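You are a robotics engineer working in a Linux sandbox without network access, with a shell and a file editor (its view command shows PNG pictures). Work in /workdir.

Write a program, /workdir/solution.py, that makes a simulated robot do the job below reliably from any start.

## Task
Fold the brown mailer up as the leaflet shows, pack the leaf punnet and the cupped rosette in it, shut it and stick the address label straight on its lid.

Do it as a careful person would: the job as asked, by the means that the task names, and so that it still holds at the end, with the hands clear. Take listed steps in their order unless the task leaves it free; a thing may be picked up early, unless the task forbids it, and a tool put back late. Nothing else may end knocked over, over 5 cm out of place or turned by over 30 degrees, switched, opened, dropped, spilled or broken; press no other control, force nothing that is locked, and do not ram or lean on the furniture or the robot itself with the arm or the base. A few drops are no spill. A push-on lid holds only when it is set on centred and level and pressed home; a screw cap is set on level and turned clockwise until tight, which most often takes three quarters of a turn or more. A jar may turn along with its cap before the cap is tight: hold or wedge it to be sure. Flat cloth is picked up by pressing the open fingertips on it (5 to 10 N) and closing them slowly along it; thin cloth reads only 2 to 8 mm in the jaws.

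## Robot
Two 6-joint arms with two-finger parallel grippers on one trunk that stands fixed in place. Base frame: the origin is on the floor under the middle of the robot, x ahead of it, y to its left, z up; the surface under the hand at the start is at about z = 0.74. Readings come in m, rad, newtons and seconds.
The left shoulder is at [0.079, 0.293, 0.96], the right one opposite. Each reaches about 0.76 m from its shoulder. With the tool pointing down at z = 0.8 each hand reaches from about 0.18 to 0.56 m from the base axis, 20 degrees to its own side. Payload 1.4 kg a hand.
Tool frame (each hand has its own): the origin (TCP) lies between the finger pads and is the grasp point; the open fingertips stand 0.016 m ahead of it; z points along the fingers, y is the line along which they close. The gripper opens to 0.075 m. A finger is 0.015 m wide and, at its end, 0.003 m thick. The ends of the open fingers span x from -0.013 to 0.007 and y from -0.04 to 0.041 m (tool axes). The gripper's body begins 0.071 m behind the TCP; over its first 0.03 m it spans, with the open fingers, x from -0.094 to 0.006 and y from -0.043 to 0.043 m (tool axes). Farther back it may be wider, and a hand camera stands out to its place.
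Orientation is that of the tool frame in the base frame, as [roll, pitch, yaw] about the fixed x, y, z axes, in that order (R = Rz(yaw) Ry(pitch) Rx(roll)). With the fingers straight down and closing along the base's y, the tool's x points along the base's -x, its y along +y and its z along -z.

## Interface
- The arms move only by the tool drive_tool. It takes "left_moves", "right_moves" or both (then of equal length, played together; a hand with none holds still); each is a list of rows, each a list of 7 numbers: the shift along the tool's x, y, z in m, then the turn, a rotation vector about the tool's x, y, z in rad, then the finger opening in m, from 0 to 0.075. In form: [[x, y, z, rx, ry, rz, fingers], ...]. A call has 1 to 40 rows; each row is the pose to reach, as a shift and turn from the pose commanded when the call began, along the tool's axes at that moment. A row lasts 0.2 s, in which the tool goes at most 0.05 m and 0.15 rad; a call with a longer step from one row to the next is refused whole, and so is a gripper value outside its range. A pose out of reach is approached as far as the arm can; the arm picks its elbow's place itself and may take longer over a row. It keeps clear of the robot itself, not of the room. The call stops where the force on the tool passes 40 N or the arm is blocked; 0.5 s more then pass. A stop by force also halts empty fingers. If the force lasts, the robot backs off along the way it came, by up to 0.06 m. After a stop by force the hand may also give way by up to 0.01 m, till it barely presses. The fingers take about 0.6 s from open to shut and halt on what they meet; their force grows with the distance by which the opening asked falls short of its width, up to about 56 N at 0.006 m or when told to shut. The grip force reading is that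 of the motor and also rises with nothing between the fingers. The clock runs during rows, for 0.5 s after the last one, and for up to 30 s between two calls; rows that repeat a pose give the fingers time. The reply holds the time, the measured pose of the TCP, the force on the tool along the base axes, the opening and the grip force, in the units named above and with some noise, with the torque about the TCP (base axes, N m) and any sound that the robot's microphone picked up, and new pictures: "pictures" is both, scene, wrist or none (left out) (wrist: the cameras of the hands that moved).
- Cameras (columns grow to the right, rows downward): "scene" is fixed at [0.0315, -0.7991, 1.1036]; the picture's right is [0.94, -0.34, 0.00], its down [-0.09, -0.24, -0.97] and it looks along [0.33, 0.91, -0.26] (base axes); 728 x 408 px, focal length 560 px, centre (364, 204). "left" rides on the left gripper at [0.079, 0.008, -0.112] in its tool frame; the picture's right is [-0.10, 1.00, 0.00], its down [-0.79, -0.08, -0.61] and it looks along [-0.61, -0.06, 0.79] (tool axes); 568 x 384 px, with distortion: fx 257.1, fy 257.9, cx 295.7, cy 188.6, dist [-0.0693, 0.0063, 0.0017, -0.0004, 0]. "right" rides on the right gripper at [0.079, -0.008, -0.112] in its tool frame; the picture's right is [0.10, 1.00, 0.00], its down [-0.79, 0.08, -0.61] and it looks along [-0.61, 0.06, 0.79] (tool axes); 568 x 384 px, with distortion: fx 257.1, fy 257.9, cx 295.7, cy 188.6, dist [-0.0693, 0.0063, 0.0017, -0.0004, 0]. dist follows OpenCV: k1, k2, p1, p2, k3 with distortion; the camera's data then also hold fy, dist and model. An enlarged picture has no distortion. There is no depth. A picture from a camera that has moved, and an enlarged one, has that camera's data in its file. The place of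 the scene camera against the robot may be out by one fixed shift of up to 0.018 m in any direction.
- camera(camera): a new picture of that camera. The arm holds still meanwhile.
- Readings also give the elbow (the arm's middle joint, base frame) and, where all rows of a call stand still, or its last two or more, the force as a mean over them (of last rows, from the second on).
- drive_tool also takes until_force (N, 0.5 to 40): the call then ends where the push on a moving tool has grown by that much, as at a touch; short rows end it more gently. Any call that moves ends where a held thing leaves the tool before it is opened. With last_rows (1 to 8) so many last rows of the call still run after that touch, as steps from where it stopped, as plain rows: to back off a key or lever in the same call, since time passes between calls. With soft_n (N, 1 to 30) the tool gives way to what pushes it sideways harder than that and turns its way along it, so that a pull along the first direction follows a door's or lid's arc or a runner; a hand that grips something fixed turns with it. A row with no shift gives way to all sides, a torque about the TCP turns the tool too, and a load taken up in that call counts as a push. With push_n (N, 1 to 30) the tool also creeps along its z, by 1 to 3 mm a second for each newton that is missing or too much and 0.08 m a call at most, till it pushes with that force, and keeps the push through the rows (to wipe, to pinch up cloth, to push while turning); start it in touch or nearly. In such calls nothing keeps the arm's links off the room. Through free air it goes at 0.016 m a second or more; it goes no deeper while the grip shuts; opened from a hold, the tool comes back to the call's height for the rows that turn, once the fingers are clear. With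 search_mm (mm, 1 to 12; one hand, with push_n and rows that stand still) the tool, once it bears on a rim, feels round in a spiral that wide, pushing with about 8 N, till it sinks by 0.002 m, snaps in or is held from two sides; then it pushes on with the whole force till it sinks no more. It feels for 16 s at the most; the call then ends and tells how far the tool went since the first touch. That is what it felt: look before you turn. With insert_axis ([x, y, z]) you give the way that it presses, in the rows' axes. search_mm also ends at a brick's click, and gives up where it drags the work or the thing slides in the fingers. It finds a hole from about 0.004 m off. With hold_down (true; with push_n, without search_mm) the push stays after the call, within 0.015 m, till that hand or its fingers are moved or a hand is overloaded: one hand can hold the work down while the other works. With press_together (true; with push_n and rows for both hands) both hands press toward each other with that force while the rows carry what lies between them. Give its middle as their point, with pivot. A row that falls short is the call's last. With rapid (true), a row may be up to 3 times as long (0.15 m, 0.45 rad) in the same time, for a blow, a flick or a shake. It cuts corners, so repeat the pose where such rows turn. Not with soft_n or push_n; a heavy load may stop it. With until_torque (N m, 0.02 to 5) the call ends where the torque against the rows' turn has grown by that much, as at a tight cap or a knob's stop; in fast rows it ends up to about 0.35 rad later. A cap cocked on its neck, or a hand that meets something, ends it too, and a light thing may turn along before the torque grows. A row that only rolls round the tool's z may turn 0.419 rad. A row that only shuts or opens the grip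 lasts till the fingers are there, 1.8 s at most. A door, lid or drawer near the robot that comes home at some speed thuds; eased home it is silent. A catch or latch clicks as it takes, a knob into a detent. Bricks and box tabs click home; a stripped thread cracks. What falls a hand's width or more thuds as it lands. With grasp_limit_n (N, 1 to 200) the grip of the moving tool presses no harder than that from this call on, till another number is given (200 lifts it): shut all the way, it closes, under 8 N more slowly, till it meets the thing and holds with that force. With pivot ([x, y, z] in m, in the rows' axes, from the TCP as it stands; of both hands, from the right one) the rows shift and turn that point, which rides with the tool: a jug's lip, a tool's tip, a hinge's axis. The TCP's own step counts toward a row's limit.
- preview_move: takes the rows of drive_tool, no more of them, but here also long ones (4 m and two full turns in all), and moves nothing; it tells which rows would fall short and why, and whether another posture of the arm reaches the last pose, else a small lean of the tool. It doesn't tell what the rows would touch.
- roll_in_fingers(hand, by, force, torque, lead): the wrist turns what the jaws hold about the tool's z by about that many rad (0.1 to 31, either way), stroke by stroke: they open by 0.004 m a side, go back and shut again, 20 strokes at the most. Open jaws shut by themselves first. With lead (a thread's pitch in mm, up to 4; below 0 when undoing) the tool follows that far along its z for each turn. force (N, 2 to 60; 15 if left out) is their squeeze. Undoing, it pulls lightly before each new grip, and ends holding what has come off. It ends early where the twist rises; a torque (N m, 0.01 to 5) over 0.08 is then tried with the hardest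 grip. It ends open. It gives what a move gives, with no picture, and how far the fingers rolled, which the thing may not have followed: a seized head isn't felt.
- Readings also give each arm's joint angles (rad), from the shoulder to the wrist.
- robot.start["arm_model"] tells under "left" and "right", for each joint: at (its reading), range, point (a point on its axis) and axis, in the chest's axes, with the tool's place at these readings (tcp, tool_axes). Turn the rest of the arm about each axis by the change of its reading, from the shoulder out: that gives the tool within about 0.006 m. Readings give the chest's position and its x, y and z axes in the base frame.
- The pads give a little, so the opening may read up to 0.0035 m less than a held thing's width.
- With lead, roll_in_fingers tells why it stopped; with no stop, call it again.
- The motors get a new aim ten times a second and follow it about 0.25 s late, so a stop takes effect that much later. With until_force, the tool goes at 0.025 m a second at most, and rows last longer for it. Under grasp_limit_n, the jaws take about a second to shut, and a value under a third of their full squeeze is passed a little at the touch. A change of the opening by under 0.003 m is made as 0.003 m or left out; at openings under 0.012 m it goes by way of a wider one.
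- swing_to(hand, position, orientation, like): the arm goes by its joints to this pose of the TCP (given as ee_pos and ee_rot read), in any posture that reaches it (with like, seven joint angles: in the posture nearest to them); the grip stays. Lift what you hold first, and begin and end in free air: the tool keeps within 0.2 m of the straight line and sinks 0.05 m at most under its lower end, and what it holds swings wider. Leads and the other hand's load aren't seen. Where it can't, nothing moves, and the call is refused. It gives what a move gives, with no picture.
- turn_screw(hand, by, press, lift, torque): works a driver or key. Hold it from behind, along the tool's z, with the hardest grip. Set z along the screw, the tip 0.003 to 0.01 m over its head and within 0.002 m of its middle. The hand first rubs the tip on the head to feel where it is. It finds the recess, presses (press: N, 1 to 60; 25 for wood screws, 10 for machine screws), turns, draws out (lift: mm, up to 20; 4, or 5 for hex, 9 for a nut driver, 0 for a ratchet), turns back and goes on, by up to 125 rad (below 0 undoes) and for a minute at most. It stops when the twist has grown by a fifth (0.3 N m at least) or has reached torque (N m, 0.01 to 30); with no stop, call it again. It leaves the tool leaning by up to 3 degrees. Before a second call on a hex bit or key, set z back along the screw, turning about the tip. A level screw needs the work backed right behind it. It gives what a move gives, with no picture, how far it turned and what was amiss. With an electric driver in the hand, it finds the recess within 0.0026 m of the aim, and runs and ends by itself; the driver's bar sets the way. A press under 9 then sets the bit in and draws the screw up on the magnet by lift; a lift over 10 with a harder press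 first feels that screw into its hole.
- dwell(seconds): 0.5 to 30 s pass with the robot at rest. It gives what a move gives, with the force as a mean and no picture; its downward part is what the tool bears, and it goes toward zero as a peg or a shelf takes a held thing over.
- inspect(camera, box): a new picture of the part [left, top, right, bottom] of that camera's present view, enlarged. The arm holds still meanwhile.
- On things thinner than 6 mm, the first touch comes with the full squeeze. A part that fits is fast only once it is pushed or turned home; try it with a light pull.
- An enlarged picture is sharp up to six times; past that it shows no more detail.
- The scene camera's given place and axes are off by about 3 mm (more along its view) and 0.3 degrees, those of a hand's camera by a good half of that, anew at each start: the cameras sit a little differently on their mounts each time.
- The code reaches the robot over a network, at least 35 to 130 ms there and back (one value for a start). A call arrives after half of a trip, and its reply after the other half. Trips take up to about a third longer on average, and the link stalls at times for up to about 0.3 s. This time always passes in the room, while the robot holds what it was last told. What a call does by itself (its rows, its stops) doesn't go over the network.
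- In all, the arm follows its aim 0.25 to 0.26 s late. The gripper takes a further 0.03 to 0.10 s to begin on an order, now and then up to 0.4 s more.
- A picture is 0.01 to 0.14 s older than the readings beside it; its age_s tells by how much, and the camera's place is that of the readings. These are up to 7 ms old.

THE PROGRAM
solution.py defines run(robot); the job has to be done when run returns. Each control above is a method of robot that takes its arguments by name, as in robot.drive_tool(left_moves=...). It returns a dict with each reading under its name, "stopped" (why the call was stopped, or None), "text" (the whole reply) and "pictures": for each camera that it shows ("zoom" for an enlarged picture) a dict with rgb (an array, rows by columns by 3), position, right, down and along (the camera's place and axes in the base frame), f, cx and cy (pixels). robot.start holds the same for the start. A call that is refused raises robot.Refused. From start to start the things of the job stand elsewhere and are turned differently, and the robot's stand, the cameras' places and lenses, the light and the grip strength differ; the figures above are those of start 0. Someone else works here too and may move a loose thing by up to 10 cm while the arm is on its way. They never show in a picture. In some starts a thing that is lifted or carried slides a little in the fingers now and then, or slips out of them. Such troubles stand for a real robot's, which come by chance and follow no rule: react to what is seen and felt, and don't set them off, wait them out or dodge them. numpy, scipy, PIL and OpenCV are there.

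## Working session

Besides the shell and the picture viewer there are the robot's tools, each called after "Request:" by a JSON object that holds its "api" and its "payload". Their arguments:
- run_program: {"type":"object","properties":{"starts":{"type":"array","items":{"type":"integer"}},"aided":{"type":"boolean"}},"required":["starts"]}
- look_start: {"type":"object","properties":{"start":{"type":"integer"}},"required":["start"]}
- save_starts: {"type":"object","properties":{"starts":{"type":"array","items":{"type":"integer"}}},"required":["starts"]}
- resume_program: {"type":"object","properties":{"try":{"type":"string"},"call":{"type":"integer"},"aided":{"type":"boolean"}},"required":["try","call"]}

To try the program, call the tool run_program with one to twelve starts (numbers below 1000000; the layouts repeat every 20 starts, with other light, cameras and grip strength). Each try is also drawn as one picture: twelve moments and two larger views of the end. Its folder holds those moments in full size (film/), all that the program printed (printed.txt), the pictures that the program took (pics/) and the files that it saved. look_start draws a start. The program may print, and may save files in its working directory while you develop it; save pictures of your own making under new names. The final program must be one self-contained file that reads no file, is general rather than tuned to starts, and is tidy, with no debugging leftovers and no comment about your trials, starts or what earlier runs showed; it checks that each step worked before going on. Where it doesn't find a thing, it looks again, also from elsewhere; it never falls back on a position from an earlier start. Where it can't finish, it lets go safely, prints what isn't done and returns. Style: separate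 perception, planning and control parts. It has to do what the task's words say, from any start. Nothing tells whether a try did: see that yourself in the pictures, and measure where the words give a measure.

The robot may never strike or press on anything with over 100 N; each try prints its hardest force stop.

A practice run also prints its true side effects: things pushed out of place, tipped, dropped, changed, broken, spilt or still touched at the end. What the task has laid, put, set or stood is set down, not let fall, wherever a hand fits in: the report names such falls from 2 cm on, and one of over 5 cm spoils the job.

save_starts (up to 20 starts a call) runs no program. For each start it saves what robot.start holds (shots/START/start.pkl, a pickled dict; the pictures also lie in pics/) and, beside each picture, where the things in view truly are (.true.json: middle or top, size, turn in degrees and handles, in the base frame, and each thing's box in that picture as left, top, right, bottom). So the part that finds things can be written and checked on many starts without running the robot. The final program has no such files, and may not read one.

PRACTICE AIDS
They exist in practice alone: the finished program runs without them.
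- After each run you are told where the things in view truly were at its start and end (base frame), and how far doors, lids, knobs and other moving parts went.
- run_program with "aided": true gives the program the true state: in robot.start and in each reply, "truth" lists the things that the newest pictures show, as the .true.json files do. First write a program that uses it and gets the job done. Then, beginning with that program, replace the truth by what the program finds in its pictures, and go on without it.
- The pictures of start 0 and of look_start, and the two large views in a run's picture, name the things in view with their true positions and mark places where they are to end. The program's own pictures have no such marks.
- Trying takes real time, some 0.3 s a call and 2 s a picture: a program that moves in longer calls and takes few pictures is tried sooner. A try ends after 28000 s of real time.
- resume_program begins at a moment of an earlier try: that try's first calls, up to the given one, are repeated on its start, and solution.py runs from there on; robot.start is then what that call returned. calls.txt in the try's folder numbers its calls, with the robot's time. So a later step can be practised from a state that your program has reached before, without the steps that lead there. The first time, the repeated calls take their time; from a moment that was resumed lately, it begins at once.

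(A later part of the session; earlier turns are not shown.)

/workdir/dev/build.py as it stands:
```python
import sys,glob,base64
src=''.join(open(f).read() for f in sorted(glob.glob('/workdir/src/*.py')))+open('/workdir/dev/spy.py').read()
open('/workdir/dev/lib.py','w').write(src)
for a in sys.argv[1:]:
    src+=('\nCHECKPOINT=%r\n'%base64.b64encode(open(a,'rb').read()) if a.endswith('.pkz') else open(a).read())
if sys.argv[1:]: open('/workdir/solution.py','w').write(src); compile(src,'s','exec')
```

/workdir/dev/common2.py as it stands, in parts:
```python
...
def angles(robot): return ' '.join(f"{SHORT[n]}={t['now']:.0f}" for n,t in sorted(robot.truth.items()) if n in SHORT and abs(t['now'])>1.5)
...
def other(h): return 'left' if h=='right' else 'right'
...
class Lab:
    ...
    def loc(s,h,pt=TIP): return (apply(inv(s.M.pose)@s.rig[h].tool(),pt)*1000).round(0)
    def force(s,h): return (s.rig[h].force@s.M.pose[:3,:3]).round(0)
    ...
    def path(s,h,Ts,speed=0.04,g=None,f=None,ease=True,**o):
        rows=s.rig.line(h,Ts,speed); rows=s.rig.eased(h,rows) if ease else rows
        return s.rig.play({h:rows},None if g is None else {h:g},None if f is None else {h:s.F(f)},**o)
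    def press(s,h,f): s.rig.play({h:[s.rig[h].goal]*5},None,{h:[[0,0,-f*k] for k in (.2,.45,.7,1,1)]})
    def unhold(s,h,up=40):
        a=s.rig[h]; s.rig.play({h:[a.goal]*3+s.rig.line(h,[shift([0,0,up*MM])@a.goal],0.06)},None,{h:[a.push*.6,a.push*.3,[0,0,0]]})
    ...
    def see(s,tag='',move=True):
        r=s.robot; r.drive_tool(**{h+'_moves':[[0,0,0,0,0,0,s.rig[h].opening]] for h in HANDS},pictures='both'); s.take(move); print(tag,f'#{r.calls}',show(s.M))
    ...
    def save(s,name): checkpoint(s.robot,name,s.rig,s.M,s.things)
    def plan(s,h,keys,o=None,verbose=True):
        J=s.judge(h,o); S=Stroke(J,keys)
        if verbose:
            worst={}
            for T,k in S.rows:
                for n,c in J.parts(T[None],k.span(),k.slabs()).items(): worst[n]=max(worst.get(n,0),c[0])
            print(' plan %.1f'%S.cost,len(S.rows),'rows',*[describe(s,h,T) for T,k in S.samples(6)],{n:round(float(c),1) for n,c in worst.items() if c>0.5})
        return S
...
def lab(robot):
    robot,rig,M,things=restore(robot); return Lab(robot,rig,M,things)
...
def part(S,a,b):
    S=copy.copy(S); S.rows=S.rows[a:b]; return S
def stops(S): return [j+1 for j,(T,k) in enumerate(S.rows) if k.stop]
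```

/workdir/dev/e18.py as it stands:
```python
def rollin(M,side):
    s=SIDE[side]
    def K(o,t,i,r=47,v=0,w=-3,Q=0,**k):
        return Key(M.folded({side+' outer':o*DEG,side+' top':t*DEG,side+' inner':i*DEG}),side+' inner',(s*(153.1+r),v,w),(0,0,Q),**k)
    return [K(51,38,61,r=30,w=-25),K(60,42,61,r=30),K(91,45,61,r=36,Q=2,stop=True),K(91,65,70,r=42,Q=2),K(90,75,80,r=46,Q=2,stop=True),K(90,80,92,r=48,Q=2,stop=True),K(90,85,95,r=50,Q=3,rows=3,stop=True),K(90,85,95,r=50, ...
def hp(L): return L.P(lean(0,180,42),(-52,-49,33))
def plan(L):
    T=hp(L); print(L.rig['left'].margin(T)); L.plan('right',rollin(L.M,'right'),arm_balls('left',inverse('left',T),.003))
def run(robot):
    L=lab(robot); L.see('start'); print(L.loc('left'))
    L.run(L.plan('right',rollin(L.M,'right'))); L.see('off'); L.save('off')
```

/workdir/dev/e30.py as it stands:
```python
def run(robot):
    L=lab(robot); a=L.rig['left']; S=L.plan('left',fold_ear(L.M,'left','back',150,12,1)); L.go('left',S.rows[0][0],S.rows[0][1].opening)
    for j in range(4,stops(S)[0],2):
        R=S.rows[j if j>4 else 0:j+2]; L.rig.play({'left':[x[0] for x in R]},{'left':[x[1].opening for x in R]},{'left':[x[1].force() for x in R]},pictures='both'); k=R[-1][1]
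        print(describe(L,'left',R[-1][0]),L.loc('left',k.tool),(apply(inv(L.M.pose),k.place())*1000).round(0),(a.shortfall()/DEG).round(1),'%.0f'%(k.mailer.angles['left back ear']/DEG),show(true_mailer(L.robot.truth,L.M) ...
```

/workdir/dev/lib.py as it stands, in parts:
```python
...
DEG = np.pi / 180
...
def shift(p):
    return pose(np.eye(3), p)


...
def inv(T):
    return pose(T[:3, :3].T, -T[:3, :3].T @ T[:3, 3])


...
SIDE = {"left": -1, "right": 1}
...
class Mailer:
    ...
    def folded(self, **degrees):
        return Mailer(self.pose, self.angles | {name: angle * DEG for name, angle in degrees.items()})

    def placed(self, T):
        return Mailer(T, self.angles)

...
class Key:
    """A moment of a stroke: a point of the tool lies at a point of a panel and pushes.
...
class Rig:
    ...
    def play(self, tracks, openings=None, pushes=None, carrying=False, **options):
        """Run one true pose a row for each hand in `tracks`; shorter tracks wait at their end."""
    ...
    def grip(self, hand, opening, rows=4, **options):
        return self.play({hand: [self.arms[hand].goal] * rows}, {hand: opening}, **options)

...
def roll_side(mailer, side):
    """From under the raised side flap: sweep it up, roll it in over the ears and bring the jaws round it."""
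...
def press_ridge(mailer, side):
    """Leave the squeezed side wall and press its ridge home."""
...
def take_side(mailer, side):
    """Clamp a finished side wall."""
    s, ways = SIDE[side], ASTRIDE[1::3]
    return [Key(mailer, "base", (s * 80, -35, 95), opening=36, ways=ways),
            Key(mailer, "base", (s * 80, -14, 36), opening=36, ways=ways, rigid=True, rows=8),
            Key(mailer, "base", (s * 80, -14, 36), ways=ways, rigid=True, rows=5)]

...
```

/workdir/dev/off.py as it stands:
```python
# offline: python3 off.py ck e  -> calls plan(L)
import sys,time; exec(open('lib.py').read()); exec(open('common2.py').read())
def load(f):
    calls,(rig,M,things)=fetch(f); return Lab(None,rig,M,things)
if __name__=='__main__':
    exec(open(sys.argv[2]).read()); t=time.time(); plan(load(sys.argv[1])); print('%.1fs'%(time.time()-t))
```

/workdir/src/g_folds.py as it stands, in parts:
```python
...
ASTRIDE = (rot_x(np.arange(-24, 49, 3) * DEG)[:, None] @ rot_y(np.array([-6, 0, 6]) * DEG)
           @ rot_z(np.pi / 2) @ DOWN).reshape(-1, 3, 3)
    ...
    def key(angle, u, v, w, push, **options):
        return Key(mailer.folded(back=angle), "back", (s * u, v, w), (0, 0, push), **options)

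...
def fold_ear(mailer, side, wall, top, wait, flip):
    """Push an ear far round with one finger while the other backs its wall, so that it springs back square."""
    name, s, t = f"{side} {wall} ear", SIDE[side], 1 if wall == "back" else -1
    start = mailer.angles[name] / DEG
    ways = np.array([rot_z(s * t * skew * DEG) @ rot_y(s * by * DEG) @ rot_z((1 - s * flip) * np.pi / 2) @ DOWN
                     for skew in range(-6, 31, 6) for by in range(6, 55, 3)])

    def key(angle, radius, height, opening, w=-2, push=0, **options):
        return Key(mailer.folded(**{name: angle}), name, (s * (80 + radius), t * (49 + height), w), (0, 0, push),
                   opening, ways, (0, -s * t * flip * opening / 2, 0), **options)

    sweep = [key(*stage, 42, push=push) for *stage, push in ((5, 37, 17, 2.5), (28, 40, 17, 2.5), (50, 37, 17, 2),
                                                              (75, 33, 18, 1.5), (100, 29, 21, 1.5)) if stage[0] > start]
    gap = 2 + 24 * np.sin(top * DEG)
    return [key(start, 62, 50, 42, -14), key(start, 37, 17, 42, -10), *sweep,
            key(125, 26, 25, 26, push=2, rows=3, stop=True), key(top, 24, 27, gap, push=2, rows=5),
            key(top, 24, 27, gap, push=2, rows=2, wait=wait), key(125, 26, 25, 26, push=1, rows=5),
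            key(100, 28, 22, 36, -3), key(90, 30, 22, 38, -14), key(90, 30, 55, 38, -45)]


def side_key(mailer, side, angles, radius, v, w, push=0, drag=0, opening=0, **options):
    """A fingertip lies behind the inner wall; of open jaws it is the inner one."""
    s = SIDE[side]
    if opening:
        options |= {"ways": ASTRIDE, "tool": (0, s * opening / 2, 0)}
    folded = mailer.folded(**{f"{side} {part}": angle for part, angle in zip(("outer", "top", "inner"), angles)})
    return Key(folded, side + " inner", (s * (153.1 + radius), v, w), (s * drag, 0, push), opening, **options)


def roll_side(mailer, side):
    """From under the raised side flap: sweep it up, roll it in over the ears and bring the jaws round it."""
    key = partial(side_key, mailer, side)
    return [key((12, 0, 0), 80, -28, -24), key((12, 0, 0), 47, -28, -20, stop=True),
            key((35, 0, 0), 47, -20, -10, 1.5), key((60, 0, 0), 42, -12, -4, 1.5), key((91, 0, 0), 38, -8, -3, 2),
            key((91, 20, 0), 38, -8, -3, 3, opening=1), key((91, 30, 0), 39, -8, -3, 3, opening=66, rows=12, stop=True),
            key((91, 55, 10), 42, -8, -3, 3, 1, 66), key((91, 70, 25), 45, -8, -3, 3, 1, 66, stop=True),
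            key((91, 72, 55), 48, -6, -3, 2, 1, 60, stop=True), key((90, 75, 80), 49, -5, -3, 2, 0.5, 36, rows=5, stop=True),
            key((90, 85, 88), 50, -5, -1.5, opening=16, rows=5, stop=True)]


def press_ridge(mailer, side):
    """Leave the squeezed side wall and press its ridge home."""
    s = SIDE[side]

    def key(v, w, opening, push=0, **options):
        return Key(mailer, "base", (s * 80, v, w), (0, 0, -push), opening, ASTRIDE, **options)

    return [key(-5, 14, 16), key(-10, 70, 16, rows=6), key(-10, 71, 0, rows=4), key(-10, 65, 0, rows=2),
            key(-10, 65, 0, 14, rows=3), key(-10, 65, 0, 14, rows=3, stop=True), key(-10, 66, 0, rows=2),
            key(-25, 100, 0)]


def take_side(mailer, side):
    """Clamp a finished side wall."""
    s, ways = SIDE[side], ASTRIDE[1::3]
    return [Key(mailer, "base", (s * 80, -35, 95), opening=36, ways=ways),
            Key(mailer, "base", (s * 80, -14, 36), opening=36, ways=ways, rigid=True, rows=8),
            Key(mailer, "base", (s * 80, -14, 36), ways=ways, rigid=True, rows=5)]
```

Request:
{"api": "resume_program", "payload": {"try": "058_start1", "call": 151, "aided": true}}

```text
start 1: the program ran to its end; ended at 396 s after 9 calls; force stops 0; side effects: post box front is still touched; post box back is still touched; picture: runs/060_start1/film.png
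truly, at the start (base frame, m): brown mailer middle [0.282, -0.097, 0.741], turned -84.0 degrees; leaf punnet middle [0.357, 0.23, 0.76], turned -59.0 degrees; brown mailer inside top [0.286, -0.096, 0.743], turned -84.0 degrees; cupped rosette middle [0.442, 0.282, 0.763], turned -59.0 degrees; address label middle [0.419, -0.427, 0.815], turned -106.0 degrees; brown mailer right back ear middle [0.371, -0.189, 0.741], turned to 0.0 degrees (shut 90.0, open 0.0); brown mailer right outer wall middle [0.294, -0.211, 0.741], turned to -0.0 degrees (shut 90.0, open 0.0); brown mailer left inner wall middle [0.264, 0.086, 0.741], turned to -0.0 degrees (shut 90.0, open 0.0); brown mailer right wall top middle [0.298, -0.246, 0.741], turned to -0.0 degrees (shut 90.0, open 0.0); brown mailer left wall top middle [0.267, 0.052, 0.741], turned to -0.0 degrees (shut 90.0, open 0.0); brown mailer back wall middle [0.363, -0.088, 0.741], turned to -0.0 degrees (shut 90.0, open 0.0); brown mailer right inner wall middle [0.301, -0.28, 0.741], turned to -0.0 degrees (shut 90.0, open 0.0); brown mailer right lid wing middle [0.45, -0.175, 0.741], turned to 0.0 degrees (shut 90.0, open 0.0); brown mailer left outer wall middle [0.271, 0.018, 0.741], turned to -0.0 degrees (shut 90.0, open 0.0); brown mailer left back ear middle [0.351, 0.012, 0.741], turned to 0.0 degrees (shut 90.0, open 0.0); brown mailer right front ear middle [0.214, -0.206, 0.741], turned to -0.0 degrees (shut 90.0, open 0.0)
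truly, at the end (base frame, m): brown mailer middle [0.384, -0.107, 0.742], turned -82.0 degrees; leaf punnet middle [0.357, 0.231, 0.76], turned -59.0 degrees; brown mailer inside top [0.387, -0.106, 0.743], turned -82.0 degrees; address label middle [0.419, -0.427, 0.815], turned -106.0 degrees; brown mailer left back ear middle [0.408, -0.002, 0.77], turned to 15.2 degrees (shut 90.0, open 0.0); brown mailer right front ear middle [0.347, -0.214, 0.771], turned to 0.4 degrees (shut 90.0, open 0.0); brown mailer front wall middle [0.333, -0.114, 0.773], turned to 86.6 degrees (shut 90.0, open 0.0); brown mailer back wall middle [0.427, -0.101, 0.773], turned to 100.0 degrees (shut 90.0, open 0.0); brown mailer left lid wing middle [0.4, -0.009, 0.85], turned to -0.0 degrees (shut 90.0, open 0.0); brown mailer left outer wall middle [0.368, 0.007, 0.742], turned to -0.1 degrees (shut 90.0, open 0.0); brown mailer right outer wall middle [0.399, -0.221, 0.742], turned to 0.4 degrees (shut 90.0, open 0.0); brown mailer lid middle [0.413, -0.103, 0.85], turned to 0.0 degrees (shut 90.0, open 0.0); brown mailer right lid wing middle [0.426, -0.197, 0.85], turned to 1.3 degrees (shut 90.0, open 0.0); brown mailer left wall top middle [0.363, 0.042, 0.741], turned to 0.2 degrees (shut 90.0, open 0.0); brown mailer right back ear middle [0.446, -0.2, 0.772], turned to -15.5 degrees (shut 90.0, open 0.0); brown mailer right wall top middle [0.404, -0.255, 0.742], turned to 0.4 degrees (shut 90.0, open 0.0)
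truly, parts that move: brown mailer right back ear turns from 90 (shut) to 0 (open) degrees: 0 at the start, -15.5 to 0 on the way, -15.5 at the end; brown mailer right outer wall turns from 90 (shut) to 0 (open) degrees: -0 at the start, -0 to 0.4 on the way, 0.4 at the end; brown mailer left inner wall turns from 90 (shut) to 0 (open) degrees: -0 at the start, -0 to 0.2 on the way, 0.2 at the end; brown mailer right wall top turns from 90 (shut) to 0 (open) degrees: -0 at the start, -0 to 0.4 on the way, 0.4 at the end; brown mailer left wall top turns from 90 (shut) to 0 (open) degrees: -0 at the start, -0.2 to 0.2 on the way, 0.2 at the end; brown mailer back wall turns from 90 (shut) to 0 (open) degrees: -0 at the start, -0 to 100.1 on the way, 100 at the end; brown mailer right inner wall turns from 90 (shut) to 0 (open) degrees: -0 at the start, -0 to -0 on the way, -0 at the end; brown mailer right lid wing turns from 90 (shut) to 0 (open) degrees: 0 at the start, 0 to 1.4 on the way, 1.3 at the end
 plan 6.8 42 rows (162,162,26) (150,150,32) (149,150,45) (156,156,48) (149,150,45) (149,150,39) {'left wing': 0.9}
(156,156,29) [-114.   69.   13.] [-113.   70.   15.] [ 0.1 -0.2  0.1 -0.3  0.5  0. ] -16 F=86 B=86 lbe=-16 rb
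(152,151,32) [-117.   52.   14.] [-117.   56.   17.] [ 0.3 -0.  -0.6 -0.3  0.1  0.6] -2 F=86 B=86 lbe=4 rbe=
(149,150,32) [-118.   34.   16.] [-117.   41.   18.] [ 0.2 -0.5 -0.3 -1.2 -0.8  0.1] 16 F=86 B=96 lbe=26 rbe
(149,150,34) [-114.   30.   19.] [-111.   28.   19.] [-0.2  0.2 -0.  -0.5  0.5 -0.3] 39 F=86 B=95 lbe=34 rbe
(150,150,39) [-103.   35.   17.] [-98.  20.  20.] [-0.7  0.6  0.2  1.4  2.8  0.1] 63 F=86 B=94 lbe=37 rbe
(150,150,43) [-91.  42.  16.] [-83.  20.  22.] [-1.4  0.6  0.1  2.7  3.8  0.1] 88 F=86 B=94 lbe=38 rbe
(149,150,45) [-75.  44.  26.] [-73.  24.  24.] [-1.   0.7  0.8  2.1  1.9  0.5] 108 F=87 B=100 lbe=15 rb
(149,150,45) [-66.  44.  31.] [-67.  29.  27.] [-0.7  0.7  0.5  2.1  0.9  0.4] 125 F=87 B=100 lbe=15 rb
```

```bash
cd /workdir && python3 - <<'E'
s=open('src/g_folds.py').read()
a=s.index('    sweep = [key(*stage, 42'); b=s.index('def side_key')
s=s[:a]+'''    sweep = [key(*stage, push=2) for stage in ((0, 37, 11, 38), (28, 39, 17, 38), (50, 38, 23, 38), (75, 35, 27, 39),
                                               (100, 31, 29, 36)) if stage[0] > start - 1]
    gap = 2 + 24 * np.sin(top * DEG)
    return [key(start, 62, 50, 38, -14), key(start, 37, 11, 38, -10), *sweep,
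            key(125, 26, 29, 26, push=2, rows=3, stop=True), key(top, 24, 28, gap, push=2, rows=5),
            key(top, 24, 28, gap, push=2, rows=2, wait=wait), key(125, 26, 27, 26, push=1, rows=5),
            key(100, 28, 25, 34, -3), key(90, 30, 25, 38, -14), key(90, 30, 55, 38, -45)]


'''+s[b:]
open('src/g_folds.py','w').write(s)
E
cat >> dev/e30.py <<'E'
    L.run(part(S,stops(S)[0],None),False); L.see('back'); L.save('back')
    L.run(L.plan('left',fold_ear(L.M,'left','front',150,12,-1))); L.see('ears'); L.save('ears')
E
cd dev && python3 build.py ../runs/058*/ck_held.pkz common2.py e30.py
```

```text
(no output)
```

Request:
{"api": "resume_program", "payload": {"try": "058_start1", "call": 151, "aided": true}}

```text
start 1: the program ran to its end; ended at 446 s after 19 calls; force stops 0; side effects: post box front is still touched; picture: runs/061_start1/film.png
truly, at the start (base frame, m): brown mailer middle [0.282, -0.097, 0.741], turned -84.0 degrees; leaf punnet middle [0.357, 0.23, 0.76], turned -59.0 degrees; brown mailer inside top [0.286, -0.096, 0.743], turned -84.0 degrees; cupped rosette middle [0.442, 0.282, 0.763], turned -59.0 degrees; address label middle [0.419, -0.427, 0.815], turned -106.0 degrees; brown mailer right back ear middle [0.371, -0.189, 0.741], turned to 0.0 degrees (shut 90.0, open 0.0); brown mailer right outer wall middle [0.294, -0.211, 0.741], turned to -0.0 degrees (shut 90.0, open 0.0); brown mailer left inner wall middle [0.264, 0.086, 0.741], turned to -0.0 degrees (shut 90.0, open 0.0); brown mailer right wall top middle [0.298, -0.246, 0.741], turned to -0.0 degrees (shut 90.0, open 0.0); brown mailer left wall top middle [0.267, 0.052, 0.741], turned to -0.0 degrees (shut 90.0, open 0.0); brown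 mailer back wall middle [0.363, -0.088, 0.741], turned to -0.0 degrees (shut 90.0, open 0.0); brown mailer right inner wall middle [0.301, -0.28, 0.741], turned to -0.0 degrees (shut 90.0, open 0.0); brown mailer right lid wing middle [0.45, -0.175, 0.741], turned to 0.0 degrees (shut 90.0, open 0.0); brown mailer left outer wall middle [0.271, 0.018, 0.741], turned to -0.0 degrees (shut 90.0, open 0.0); brown mailer left back ear middle [0.351, 0.012, 0.741], turned to 0.0 degrees (shut 90.0, open 0.0); brown mailer right front ear middle [0.214, -0.206, 0.741], turned to -0.0 degrees (shut 90.0, open 0.0)
truly, at the end (base frame, m): brown mailer middle [0.387, -0.109, 0.742], turned -84.0 degrees; leaf punnet middle [0.357, 0.231, 0.76], turned -59.0 degrees; brown mailer inside top [0.391, -0.109, 0.743], turned -84.0 degrees; address label middle [0.419, -0.427, 0.815], turned -106.0 degrees; brown mailer right front ear middle [0.348, -0.215, 0.771], turned to 0.4 degrees (shut 90.0, open 0.0); brown mailer front wall middle [0.337, -0.115, 0.773], turned to 87.1 degrees (shut 90.0, open 0.0); brown mailer left front ear middle [0.35, -0.035, 0.773], turned to 95.2 degrees (shut 90.0, open 0.0); brown mailer left outer wall middle [0.375, 0.005, 0.742], turned to 0.0 degrees (shut 90.0, open 0.0); brown mailer left wall top middle [0.371, 0.04, 0.742], turned to -0.2 degrees (shut 90.0, open 0.0); brown mailer left back ear middle [0.408, -0.029, 0.773], turned to 95.4 degrees (shut 90.0, open 0.0); brown mailer right outer wall middle [0.399, -0.224, 0.742], turned to 0.4 degrees (shut 90.0, open 0.0); brown mailer left inner wall middle [0.368, 0.073, 0.742], turned to 0.2 degrees (shut 90.0, open 0.0); brown mailer left lid wing middle [0.432, -0.009, 0.851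], turned to 1.1 degrees (shut 90.0, open 0.0); brown mailer back wall middle [0.437, -0.104, 0.773], turned to 87.0 degrees (shut 90.0, open 0.0); brown mailer right back ear middle [0.454, -0.203, 0.771], turned to -15.5 degrees (shut 90.0, open 0.0); brown mailer right wall top middle [0.403, -0.258, 0.742], turned to 0.4 degrees (shut 90.0, open 0.0)
truly, parts that move: brown mailer right back ear turns from 90 (shut) to 0 (open) degrees: 0 at the start, -15.5 to 0 on the way, -15.5 at the end; brown mailer right outer wall turns from 90 (shut) to 0 (open) degrees: -0 at the start, -0 to 0.4 on the way, 0.4 at the end; brown mailer left inner wall turns from 90 (shut) to 0 (open) degrees: -0 at the start, -0 to 0.2 on the way, 0.2 at the end; brown mailer right wall top turns from 90 (shut) to 0 (open) degrees: -0 at the start, -0 to 0.4 on the way, 0.4 at the end; brown mailer left wall top turns from 90 (shut) to 0 (open) degrees: -0 at the start, -0.2 to -0 on the way, -0.2 at the end; brown mailer back wall turns from 90 (shut) to 0 (open) degrees: -0 at the start, -0 to 93.3 on the way, 87 at the end; brown mailer right inner wall turns from 90 (shut) to 0 (open) degrees: -0 at the start, -0 to -0 on the way, -0 at the end; brown mailer right lid wing turns from 90 (shut) to 0 (open) degrees: 0 at the start, 0 to 1.4 on the way, 1.3 at the end
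 plan 6.0 41 rows (162,162,26) (150,150,33) (149,150,48) (156,156,48) (150,150,46) (149,150,39) {'left wing': 1.2}
(157,157,26) [-117.   71.   15.] [-117.   72.   16.] [ 0.1 -0.  -0.3  0.4  0.1  0.1] -16 F=86 B=86 lbe=-16 rb
(153,152,30) [-118.   55.    6.] [-116.   61.   10.] [ 0.2 -0.1 -0.7 -0.4  0.4  0.4] -8 F=86 B=86 lbe=-3 rbe
(149,150,34) [-118.   38.   11.] [-117.   43.   15.] [ 0.4 -0.1 -0.7 -0.1  0.3  0.6] 14 F=86 B=87 lbe=23 rbe
(149,150,37) [-111.   26.   21.] [-111.   28.   22.] [ 0.4 -0.4  0.8 -1.2  0.4 -0.5] 39 F=86 B=89 lbe=46 rbe
(149,150,42) [-101.   24.   27.] [-99.  20.  27.] [-0.2  0.2  0.3 -0.2  1.1 -0.3] 63 F=86 B=93 lbe=58 rbe
(150,150,46) [-86.  19.  28.] [-83.  18.  30.] [-0.1 -0.1  0.2 -0.3  0.6 -0.7] 88 F=86 B=92 lbe=90 rbe
(150,150,48) [-75.  24.  31.] [-73.  23.  31.] [-0.2  0.4 -0.4  0.4  0.3  0. ] 108 F=86 B=87 lbe=113 rb
(150,150,48) [-67.  33.  32.] [-67.  29.  31.] [-0.3  0.2  0.2  0.5  0.1  0.2] 125 F=86 B=84 lbe=131 rb
   [-61.  41.  31.] [-60.  37.  29.] [-1.  4. -1.] 12 F=87 B=85 lbe=159 rbe=-16 (386 -108 0 -83.6)
back #164 F=87 B=87 lbe=96 rbe=-16 (386 -108 0 -83.5)
checkpoint back call 164
 plan 8.2 40 rows (11,192,54) (0,180,54) (17,198,54) (23,204,54) (18,198,52) (24,204,48) {'front': 1.1, 'left front ear': 1.6}
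   [-64. -32.  32.] [-67. -28.  30.] [-4. -2.  1.] 26 F=87 B=87 lfe=132 lbe=95 rbe=-16 (387 -109 0 -84.2)
   [-58. -42.  29.] [-60. -37.  29.] [-3. -0.  4.] 14 F=87 B=87 lfe=159 lbe=95 rbe=-16 (387 -109 0 -84.2)
ears #170 F=87 B=87 lfe=95 lbe=95 rbe=-16 (387 -109 0 -83.8)
checkpoint ears call 170
```

```bash
cd /workdir && sed -i 's/(0, 37, 11, 38), (28, 39, 17, 38), (50, 38, 23, 38)/(0, 37, 14, 38), (28, 39, 19, 38), (50, 38, 24, 38)/; s/key(start, 37, 11, 38, -10)/key(start, 37, 14, 38, -10)/' src/g_folds.py
cat dev/e20.py dev/e22.py | cut -c1-330
```

```text
def straddle_ways(s):
    a=np.arange(-48,49,6)*DEG; b=np.arange(-12,13,6)*DEG
    return (rot_x(a)[:,None]@rot_y(b)@rot_z(np.pi/2)@DOWN).reshape(-1,3,3)
def sidefold(M,side):
    s=SIDE[side]
    def K(o,t,i,r=47,v=0,w=-3,Q=0,d=0,g=0,**k):
        if g: k|=dict(ways=straddle_ways(s),tool=(0,s*g/2,0))
        return Key(M.folded({side+' outer':o*DEG,side+' top':t*DEG,side+' inner':i*DEG}),side+' inner',(s*(153.1+r),v,w),(s*d,0,Q),opening=g,**k)
    start=[K(12,0,0,r=80,v=-28,w=-24),K(12,0,0,v=-28,w=-20,stop=True)]
    rest=[K(35,0,0,v=-20,w=-10,Q=1.5),K(60,0,0,v=-10,w=-4,r=42,Q=1.5),K(91,0,0,r=38,Q=2),K(91,20,0,r=38,Q=3,g=1),K(91,30,0,r=39,Q=3,g=66,rows=12,stop=True),K(91,55,10,r=42,Q=3,d=1,g=66),K(91,70,25,r=45,Q=3,d=1,g=66,stop=True),
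      K(91,72,55,r=48,Q=2,d=1,g=60,stop=True),K(90,75,80,r=49,Q=2,d=.5,g=36,rows=5,stop=True),K(90,85,88,r=50,Q=0,w=-1.5,g=16,rows=5,stop=True)]
    return start,rest
def part(S,a,b):
    S=copy.copy(S); S.rows=S.rows[a:b]; return S
def plan(L): return L.plan('right',sum(sidefold(L.M,'right'),[]))
def run(robot):
    L=lab(robot); S=plan(L); n=[j+1 for j,(T,k) in enumerate(S.rows) if k.stop]
    L.run(part(S,n[0],None),False); L.save('pushed')
    for g in (10,6,0):
        L.rig.grip('right',g*MM); L.see('g%d'%g); print(L.loc('right'),L.force('right'),L.rig['right'].width,L.rig.reply['right_grip_force'])
    L.rig.grip('right',0.03); L.see('open'); L.unhold('right',70); L.see('up'); L.save('open')
def backup(M):
    K=lambda a,p,Q,**o:Key(M.folded({'back':a*DEG}),'back',p,(0,0,Q),**o)
    a0=M.angles['back']/DEG
    return [K(a0,(150,166,-25),0),K(a0,(100,166,-20),0),K(a0+8,(95,166,-10),1,stop=True),K(80,(85,160,-5),2,stop=True),K(90,(75,150,-4),2,stop=True),K(97,(70,140,-3),3,stop=True),K(80,(95,160,-20),0),K(70,(150,160,-25),0)]
def hold(M): return [Key(M,'base',(-20,-5,50)),Key(M,'base',(-20,-5,2),rows=8),Key(M,'base',(-20,-5,2),(0,0,-22),rows=5,stop=True)]
def plan(L):
    S=L.plan('right',backup(L.M),np.array([[0,1,1,.01]])); L.plan('left',hold(L.M),S.swept())
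def run(robot):
    L=lab(robot); L.rig['left'].start_afresh(); L.see('start'); L.park('right')
    S=L.plan('right',backup(L.M),np.array([[0,1,1,.01]])); L.run(L.plan('left',hold(L.M),S.swept())); L.see('held'); L.save('held')
    L.run(L.plan('right',backup(L.M))); L.see('end'); L.save('end')
```

```bash
cd /workdir && grep -n "about(" dev/e18.py dev/e19.py | cut -c1-420
```

```text
(no output)
```

```bash
cd /workdir && sed -n '/^def run/,$p' dev/e19.py | cut -c1-400 | head -12
```

```text
def run(robot):
    L=lab(robot); L.see('start')
    L.run(L.plan('left',take_front(L.M,'left'))); T0=L.rig['left'].goal; L.unhold('left',15); L.path('left',[T0]); L.press('left',20); L.see('pinched'); L.M.angles['front']=np.pi/2; L.save('pinched')
    for w in ('back','front'):
        L.run(L.plan('right',earfold(L.M,'right',w))); L.M.angles[f'right {w} ear']=1.5; L.see('ear'); L.save(w)
    S=L.plan('right',sum(sidefold(L.M,'right'),[])); n=[j+1 for j,(T,k) in enumerate(S.rows) if k.stop]
    L.unhold('left',30); L.M.angles['right outer']=12*DEG
    L.run(part(S,0,n[0])); L.path('left',[T0]); L.press('left',20); L.see('down'); L.save('under')
    L.run(part(S,n[0],n[-1]),False); L.save('pushed'); print(describe(L,'right',L.rig['right'].tool())); L.run(part(S,n[-1],None),False); L.see('end'); L.save('side')
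def run(robot):
    L=lab(robot); L.see('start'); R=lean(100,180,22)
    for p,f in (((62,5,18),(2,0,1)),((66,5,20),(3,0,2)),((72,5,22),(4,0,3)),((74,5,20),(7,0,2)),((74,5,14),(7,0,-2)),((74,5,12),(7,0,-6))):
```

```bash
cd /workdir && cat > dev/e31.py <<'E'
def carry(L,h,goal):
    T=goal@inv(L.M.pose)@L.rig[h].goal; L.path(h,[T],0.06); L.M=L.M.placed(goal)
def side(L,h):
    o=other(h); S=L.plan(h,roll_side(L.M,h)); n=stops(S); T0=L.rig[o].goal
    L.unhold(o,30); L.M.angles[h+' outer']=12*DEG; L.run(part(S,0,n[0])); L.path(o,[T0]); L.press(o,20); L.see('down')
    L.run(part(S,n[0],None),False); L.rig.grip(h,0.0); L.see('squeezed'); print(L.rig[h].width); L.save(h+'sq')
    L.run(L.plan(h,press_ridge(L.M,h)),False); L.see('ridge'); L.save(h+'side')
def plan(L):
    L.plan('left',roll_side(L.M,'left')); L.M=L.M.folded(**{'left outer':90,'left top':90,'left inner':90}); L.plan('left',press_ridge(L.M,'left')); L.plan('left',take_side(L.M,'left'))
def run(robot):
    L=lab(robot); side(L,'left')
E
cd dev && python3 build.py && python3 off.py ../runs/061*/ck_ears.pkz e31.py && python3 build.py ../runs/061*/ck_ears.pkz common2.py e31.py
```

```text
 plan 12.9 67 rows (45,237,43) (87,205,46) (90,212,41) (88,259,34) (88,258,30) (90,270,26) {'left outer': 2.8, 'left top': 1.6, 'left inner': 1.7, 'board': 0.6}
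 plan 2.2 27 rows (90,270,26) (90,270,26) (90,270,24) (90,270,24) (90,270,24) (90,270,24) {'left outer': 0.6}
 plan 0.2 14 rows (90,270,24) (90,270,24) (90,270,24) (90,270,24) (90,270,24) (90,270,24) {}
0.8s
```

Request:
{"api": "resume_program", "payload": {"try": "061_start1", "call": 170, "aided": true}}

```text
start 1: the program ran to its end; ended at 486 s after 17 calls; force stops 0; side effects: post box front is still touched; post box left side is still touched; post box left inner is still touched; picture: runs/062_start1/film.png
truly, at the start (base frame, m): brown mailer middle [0.282, -0.097, 0.741], turned -84.0 degrees; leaf punnet middle [0.357, 0.23, 0.76], turned -59.0 degrees; brown mailer inside top [0.286, -0.096, 0.743], turned -84.0 degrees; cupped rosette middle [0.442, 0.282, 0.763], turned -59.0 degrees; address label middle [0.419, -0.427, 0.815], turned -106.0 degrees; brown mailer right back ear middle [0.371, -0.189, 0.741], turned to 0.0 degrees (shut 90.0, open 0.0); brown mailer right outer wall middle [0.294, -0.211, 0.741], turned to -0.0 degrees (shut 90.0, open 0.0); brown mailer left inner wall middle [0.264, 0.086, 0.741], turned to -0.0 degrees (shut 90.0, open 0.0); brown mailer right wall top middle [0.298, -0.246, 0.741], turned to -0.0 degrees (shut 90.0, open 0.0); brown mailer left wall top middle [0.267, 0.052, 0.741], turned to -0.0 degrees (shut 90.0, open 0.0); brown mailer back wall middle [0.363, -0.088, 0.741], turned to -0.0 degrees (shut 90.0, open 0.0); brown mailer right inner wall middle [0.301, -0.28, 0.741], turned to -0.0 degrees (shut 90.0, open 0.0); brown mailer right lid wing middle [0.45, -0.175, 0.741], turned to 0.0 degrees (shut 90.0, open 0.0); brown mailer left outer wall middle [0.271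, 0.018, 0.741], turned to -0.0 degrees (shut 90.0, open 0.0); brown mailer left back ear middle [0.351, 0.012, 0.741], turned to 0.0 degrees (shut 90.0, open 0.0); brown mailer right front ear middle [0.214, -0.206, 0.741], turned to -0.0 degrees (shut 90.0, open 0.0)
truly, at the end (base frame, m): brown mailer middle [0.384, -0.105, 0.747], turned -82.0 degrees; leaf punnet middle [0.357, 0.231, 0.76], turned -59.0 degrees; brown mailer inside top [0.388, -0.105, 0.749], turned -82.0 degrees; cupped rosette middle [0.443, 0.282, 0.763], turned -59.0 degrees; address label middle [0.419, -0.427, 0.815], turned -106.0 degrees; brown mailer left wall top middle [0.371, -0.03, 0.817], turned to 48.2 degrees (shut 90.0, open 0.0); brown mailer left inner wall middle [0.373, -0.034, 0.788], turned to 124.2 degrees (shut 90.0, open 0.0); brown mailer left outer wall middle [0.372, -0.025, 0.783], turned to 90.4 degrees (shut 90.0, open 0.0); brown mailer left front ear middle [0.343, -0.032, 0.782], turned to 90.0 degrees (shut 90.0, open 0.0); brown mailer right front ear middle [0.347, -0.214, 0.77], turned to 0.4 degrees (shut 90.0, open 0.0); brown mailer front wall middle [0.333, -0.114, 0.777], turned to 86.8 degrees (shut 90.0, open 0.0); brown mailer left back ear middle [0.403, -0.024, 0.785], turned to 89.9 degrees (shut 90.0, open 0.0); brown mailer left lid wing middle [0.43, -0.009, 0.863], turned to 1.1 degrees (shut 90.0, open 0.0); brown mailer right outer wall middle [0.4, -0.219, 0.743], turned to 3.1 degrees (shut 90.0, open 0.0); brown mailer back wall middle [0.435, -0.1, 0.78], turned to 83.2 degrees (shut 90.0, open 0.0); brown mailer lid middle [0.444, -0.103, 0.858], turned to -0.6 degrees (shut 90.0, open 0.0)
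truly, parts that move: brown mailer right back ear turns from 90 (shut) to 0 (open) degrees: 0 at the start, -15.5 to 0 on the way, -15.2 at the end; brown mailer right outer wall turns from 90 (shut) to 0 (open) degrees: -0 at the start, -0 to 3.1 on the way, 3.1 at the end; brown mailer left inner wall turns from 90 (shut) to 0 (open) degrees: -0 at the start, -0 to 124.2 on the way, 124.2 at the end; brown mailer right wall top turns from 90 (shut) to 0 (open) degrees: -0 at the start, -0 to 0.4 on the way, 0.4 at the end; brown mailer left wall top turns from 90 (shut) to 0 (open) degrees: -0 at the start, -0.2 to 92.8 on the way, 48.2 at the end; brown mailer back wall turns from 90 (shut) to 0 (open) degrees: -0 at the start, -0 to 93.3 on the way, 83.2 at the end; brown mailer right inner wall turns from 90 (shut) to 0 (open) degrees: -0 at the start, -0 to -0 on the way, -0 at the end; brown mailer right lid wing turns from 90 (shut) to 0 (open) degrees: 0 at the start, 0 to 1.4 on the way, 1.3 at the end
 plan 12.9 67 rows (45,237,43) (87,205,46) (90,212,41) (88,259,34) (88,258,30) (90,270,26) {'left outer': 2.8, 'left top': 1.6, 'left inner': 1.7, 'board': 0.6}
   [-209.  -26.    2.] [-202.  -28.    5.] [-2. -0.  4.] 0 F=68 B=84 lfe=95 lbe=95 rbe=-15 (389 -110 15 -83.8) tilt u0 v18
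down #176 F=87 B=83 lo=5 lt=3 li=3 lfe=95 lbe=95 rbe=-15 (387 -110 0 -83.8)
   [-44.  -9. 111.] [-62.  -8. 104.] [ 2.  0. -0.] 66 F=87 B=83 lo=91 lt=34 li=13 lfe=95 lbe=95 rbe=-15 (388 -110 0 -84.2)
   [-27. -10.  62.] [-32.  -8.  64.] [1. 1. 2.] 67 F=87 B=83 lo=88 lt=87 li=12 lfe=95 lbe=95 rbe=-15 (388 -110 0 -84.2)
   [-38. -10.  36.] [-37.  -6.  38.] [ 1. -0.  1.] 60 F=87 B=84 lo=87 lt=83 li=49 lfe=92 lbe=89 rbe=-15 (388 -110 0 -84.1)
   [-55.  -9.  21.] [-54.  -5.  22.] [ 1. -1.  3.] 36 F=87 B=84 lo=89 lt=93 li=64 lfe=89 lbe=90 rbe=-15 (388 -110 0 -84.1)
  !! 181 stopped in row 5 (left hand): the held thing left the tool; the commanded pose is now the measured one []
   [-69.  -6.  17.] [-70.  -5.  14.] [-3. -3.  1.] 15 F=86 B=84 lo=89 lt=72 li=101 lfe=89 lbe=89 rbe=-15 (388 -111 -0 -84.1)
squeezed #184 F=86 B=84 lo=90 lt=69 li=111 lfe=90 lbe=90 rbe=-15 (388 -111 -0 -84.1)
0.0084
checkpoint leftsq call 184
 plan 1.4 27 rows (90,270,24) (89,258,22) (89,251,19) (89,251,18) (89,251,18) (89,251,18) {'left inner': 0.5}
   [-80. -12.  58.] [-80. -10.  65.] [ 1. -1. 12.] 9 F=86 B=83 lo=90 lt=59 li=117 lfe=90 lbe=90 rbe=-15 (388 -110 -0 -83.7)
ridge #187 F=87 B=83 lo=90 lt=48 li=124 lfe=90 lbe=90 ro=3 rbe=-15 (384 -105 6 -82.0) tilt u3 v-2
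checkpoint leftside call 187
```

```bash
cd /workdir && python3 - <<'E'
s=open('src/g_folds.py').read()
a=s.index('def roll_side'); b=s.index('def take_side')
s=s[:a]+'''def roll_side(mailer, side):
    """From under the raised side flap: sweep it up, roll it in over the ears and bring the jaws round it."""
    key = partial(side_key, mailer, side)
    return [key((7, 0, 0), 80, -32, -15), key((7, 0, 0), 50, -32, -13, stop=True),
            key((35, 0, 0), 47, -20, -10, 1.5), key((60, 0, 0), 42, -12, -4, 1.5), key((91, 0, 0), 38, -8, -3, 2),
            key((91, 20, 0), 38, -8, -3, 3, opening=1), key((91, 30, 0), 39, -8, -3, 3, opening=66, rows=12, stop=True),
            key((91, 55, 10), 42, -8, -3, 3, 1, 66), key((91, 70, 25), 45, -8, -3, 3, 1, 66, stop=True),
            key((91, 72, 55), 44, -6, -3, 2, 1, 60, stop=True), key((90, 75, 80), 42, -5, -3, 2, 0.5, 36, rows=5, stop=True),
            key((90, 85, 88), 40, -5, -1.5, opening=18, rows=5, stop=True)]


def press_ridge(mailer, side, force):
    """Leave the side wall and press its ridge home."""
    s = SIDE[side]

    def key(v, w, opening, push=0, **options):
        return Key(mailer, "base", (s * 80, v, w), (0, 0, -push), opening, ASTRIDE, **options)

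    return [key(-5, 20, 30), key(-12, 80, 30, rows=6), key(-12, 80, 0, rows=4), key(-10, 65, 0, rows=4),
            key(-10, 65, 0, force, rows=4), key(-10, 65, 0, force, rows=3, stop=True), key(-10, 66, 0, rows=2),
            key(-25, 100, 0)]


'''+s[b:]
open('src/g_folds.py','w').write(s)
E
cat > dev/e31.py <<'E'
def carry(L,h,goal):
    T=goal@inv(L.M.pose)@L.rig[h].goal; L.path(h,[T],0.06); L.M=L.M.placed(goal)
def side(L,h):
    o=other(h); S=L.plan(h,roll_side(L.M,h)); n=stops(S); T0=L.rig[o].goal; a=L.rig[h]
    L.unhold(o,19); L.M.angles[h+' outer']=7*DEG; L.run(part(S,0,n[0])); L.path(o,[T0]); L.press(o,20); L.see('down')
    L.run(part(S,n[0],None),False); L.save(h+'round'); L.rig.grip(h,0.0,8,grasp_limit_n=8); L.see('squeezed'); print(a.width,L.rig.reply[h+'_grip_force'],L.loc(h))
    L.path(h,[shift([0,0,-0.010])@a.goal],0.015,f=[0,0,-14]); L.see('stroked'); print(a.width,L.loc(h),L.force(h))
    L.rig.play({h:[a.goal]*2},None,{h:[0,0,0]}); L.rig.grip(h,0.013,grasp_limit_n=200); L.see('13'); L.rig.grip(h,0.03); L.see('open');  L.save(h+'sq')
    L.run(L.plan(h,press_ridge(L.M,h,18)),False); L.see('ridge'); L.save(h+'side')
def run(robot):
    L=lab(robot); side(L,'left')
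E
cd dev && python3 build.py ../runs/061*/ck_ears.pkz common2.py e31.py
```

```text
(no output)
```

Request:
{"api": "resume_program", "payload": {"try": "061_start1", "call": 170, "aided": true}}

```text
start 1: the program ran to its end; ended at 497 s after 24 calls; force stops 0; side effects: post box front is still touched; picture: runs/063_start1/film.png
truly, at the start (base frame, m): brown mailer middle [0.282, -0.097, 0.741], turned -84.0 degrees; leaf punnet middle [0.357, 0.23, 0.76], turned -59.0 degrees; brown mailer inside top [0.286, -0.096, 0.743], turned -84.0 degrees; cupped rosette middle [0.442, 0.282, 0.763], turned -59.0 degrees; address label middle [0.419, -0.427, 0.815], turned -106.0 degrees; brown mailer right back ear middle [0.371, -0.189, 0.741], turned to 0.0 degrees (shut 90.0, open 0.0); brown mailer right outer wall middle [0.294, -0.211, 0.741], turned to -0.0 degrees (shut 90.0, open 0.0); brown mailer left inner wall middle [0.264, 0.086, 0.741], turned to -0.0 degrees (shut 90.0, open 0.0); brown mailer right wall top middle [0.298, -0.246, 0.741], turned to -0.0 degrees (shut 90.0, open 0.0); brown mailer left wall top middle [0.267, 0.052, 0.741], turned to -0.0 degrees (shut 90.0, open 0.0); brown mailer back wall middle [0.363, -0.088, 0.741], turned to -0.0 degrees (shut 90.0, open 0.0); brown mailer right inner wall middle [0.301, -0.28, 0.741], turned to -0.0 degrees (shut 90.0, open 0.0); brown mailer right lid wing middle [0.45, -0.175, 0.741], turned to 0.0 degrees (shut 90.0, open 0.0); brown mailer left outer wall middle [0.271, 0.018, 0.741], turned to -0.0 degrees (shut 90.0, open 0.0); brown mailer left back ear middle [0.351, 0.012, 0.741], turned to 0.0 degrees (shut 90.0, open 0.0); brown mailer right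 front ear middle [0.214, -0.206, 0.741], turned to -0.0 degrees (shut 90.0, open 0.0)
truly, at the end (base frame, m): brown mailer middle [0.388, -0.11, 0.742], turned -84.0 degrees; leaf punnet middle [0.357, 0.231, 0.76], turned -59.0 degrees; brown mailer inside top [0.392, -0.11, 0.743], turned -84.0 degrees; cupped rosette middle [0.443, 0.282, 0.763], turned -59.0 degrees; address label middle [0.419, -0.427, 0.815], turned -106.0 degrees; brown mailer right front ear middle [0.349, -0.216, 0.771], turned to 0.4 degrees (shut 90.0, open 0.0); brown mailer left wall top middle [0.38, -0.03, 0.805], turned to 88.8 degrees (shut 90.0, open 0.0); brown mailer front wall middle [0.338, -0.115, 0.773], turned to 86.6 degrees (shut 90.0, open 0.0); brown mailer left lid wing middle [0.43, -0.01, 0.852], turned to 1.1 degrees (shut 90.0, open 0.0); brown mailer left front ear middle [0.351, -0.034, 0.773], turned to 89.4 degrees (shut 90.0, open 0.0); brown mailer left inner wall middle [0.38, -0.034, 0.774], turned to 90.6 degrees (shut 90.0, open 0.0); brown mailer left outer wall middle [0.38, -0.027, 0.773], turned to 89.5 degrees (shut 90.0, open 0.0); brown mailer right outer wall middle [0.401, -0.224, 0.742], turned to 0.8 degrees (shut 90.0, open 0.0); brown mailer left back ear middle [0.408, -0.027, 0.772], turned to 89.4 degrees (shut 90.0, open 0.0); brown mailer lid middle [0.44, -0.105, 0.852], turned to -0.7 degrees (shut 90.0, open 0.0); brown mailer back wall middle [0.438, -0.105, 0.774], turned to 88.6 degrees (shut 90.0, open 0.0)
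truly, parts that move: brown mailer right back ear turns from 90 (shut) to 0 (open) degrees: 0 at the start, -15.5 to 0 on the way, -15.5 at the end; brown mailer right outer wall turns from 90 (shut) to 0 (open) degrees: -0 at the start, -0 to 0.9 on the way, 0.8 at the end; brown mailer left inner wall turns from 90 (shut) to 0 (open) degrees: -0 at the start, -0.3 to 110.4 on the way, 90.6 at the end; brown mailer right wall top turns from 90 (shut) to 0 (open) degrees: -0 at the start, -0 to 0.4 on the way, 0.4 at the end; brown mailer left wall top turns from 90 (shut) to 0 (open) degrees: -0 at the start, -0.4 to 91.1 on the way, 88.8 at the end; brown mailer back wall turns from 90 (shut) to 0 (open) degrees: -0 at the start, -0 to 88.6 on the way, 88.6 at the end; brown mailer right inner wall turns from 90 (shut) to 0 (open) degrees: -0 at the start, -0 to -0 on the way, -0 at the end; brown mailer right lid wing turns from 90 (shut) to 0 (open) degrees: 0 at the start, 0 to 1.3 on the way, 1.3 at the end
 plan 9.9 64 rows (59,242,17) (90,186,40) (90,197,29) (89,261,24) (90,270,26) (90,270,29) {'left inner': 4.6, 'board': 0.6}
   [-211.  -33.   -1.] [-204.  -32.    2.] [-3. -0.  6.] 0 F=75 B=86 lfe=95 lbe=95 rbe=-16 (389 -109 10 -83.7) tilt u-0 v11
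down #176 F=86 B=85 lo=4 lfe=95 lbe=95 rbe=-16 (388 -110 0 -83.8)
   [-41.  -7. 112.] [-62.  -9. 104.] [-4. -3.  1.] 66 F=86 B=85 lo=91 lt=34 li=12 lfe=97 lbe=95 rbe=-16 (389 -110 0 -84.2)
   [-24.  -8.  63.] [-31.  -9.  64.] [1. 1. 2.] 66 F=86 B=85 lo=89 lt=84 li=12 lfe=95 lbe=95 rbe=-16 (389 -110 0 -84.2)
   [-34.  -8.  42.] [-40.  -7.  40.] [ 0. -0.  4.] 62 F=86 B=85 lo=87 lt=81 li=42 lfe=95 lbe=94 rbe=-16 (389 -110 -0 -84.3)
   [-55.  -8.  26.] [-57.  -6.  28.] [ 3. -0.  1.] 36 F=86 B=85 lo=89 lt=91 li=62 lfe=89 lbe=89 rbe=-16 (389 -110 -0 -84.2)
  !! 181 stopped in row 5 (left hand): the held thing left the tool; the commanded pose is now the measured one []
   [-67.  -8.  26.] [-71.  -6.  24.] [ 3.  1. -1.] 19 F=86 B=85 lo=89 lt=78 li=90 lfe=89 lbe=95 rbe=-16 (388 -110 0 -84.2)
checkpoint leftround call 182
squeezed #184 F=86 B=85 lo=90 lt=70 li=110 lfe=90 lbe=90 rbe=-16 (388 -110 0 -84.2)
0.009 11.7 [-80.  -9.  25.]
  ~~ 185 heard: click
stroked #186 F=86 B=88 lo=90 lt=80 li=100 lfe=90 lbe=90 rbe=-16 (388 -110 -0 -84.2)
0.0087 [-78.  -8.  25.] [-1. -2. 20.]
13 #189 F=86 B=88 lo=90 lt=80 li=99 lfe=89 lbe=89 rbe=-16 (388 -110 0 -84.2)
open #191 F=86 B=88 lo=90 lt=80 li=99 lfe=89 lbe=89 rbe=-16 (388 -110 0 -84.1)
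checkpoint leftsq call 191
 plan 0.6 31 rows (90,270,29) (88,260,28) (88,255,24) (88,255,24) (88,255,24) (88,255,24) {}
   [-78. -12.  68.] [-80. -10.  65.] [-1. -1. 19.] 0 F=86 B=88 lo=90 lt=89 li=91 lfe=90 lbe=90 rbe=-16 (388 -110 -0 -84.1)
ridge #194 F=87 B=89 lo=90 lt=89 li=91 lfe=89 lbe=89 rbe=-16 (389 -110 0 -83.8)
checkpoint leftside call 194
```

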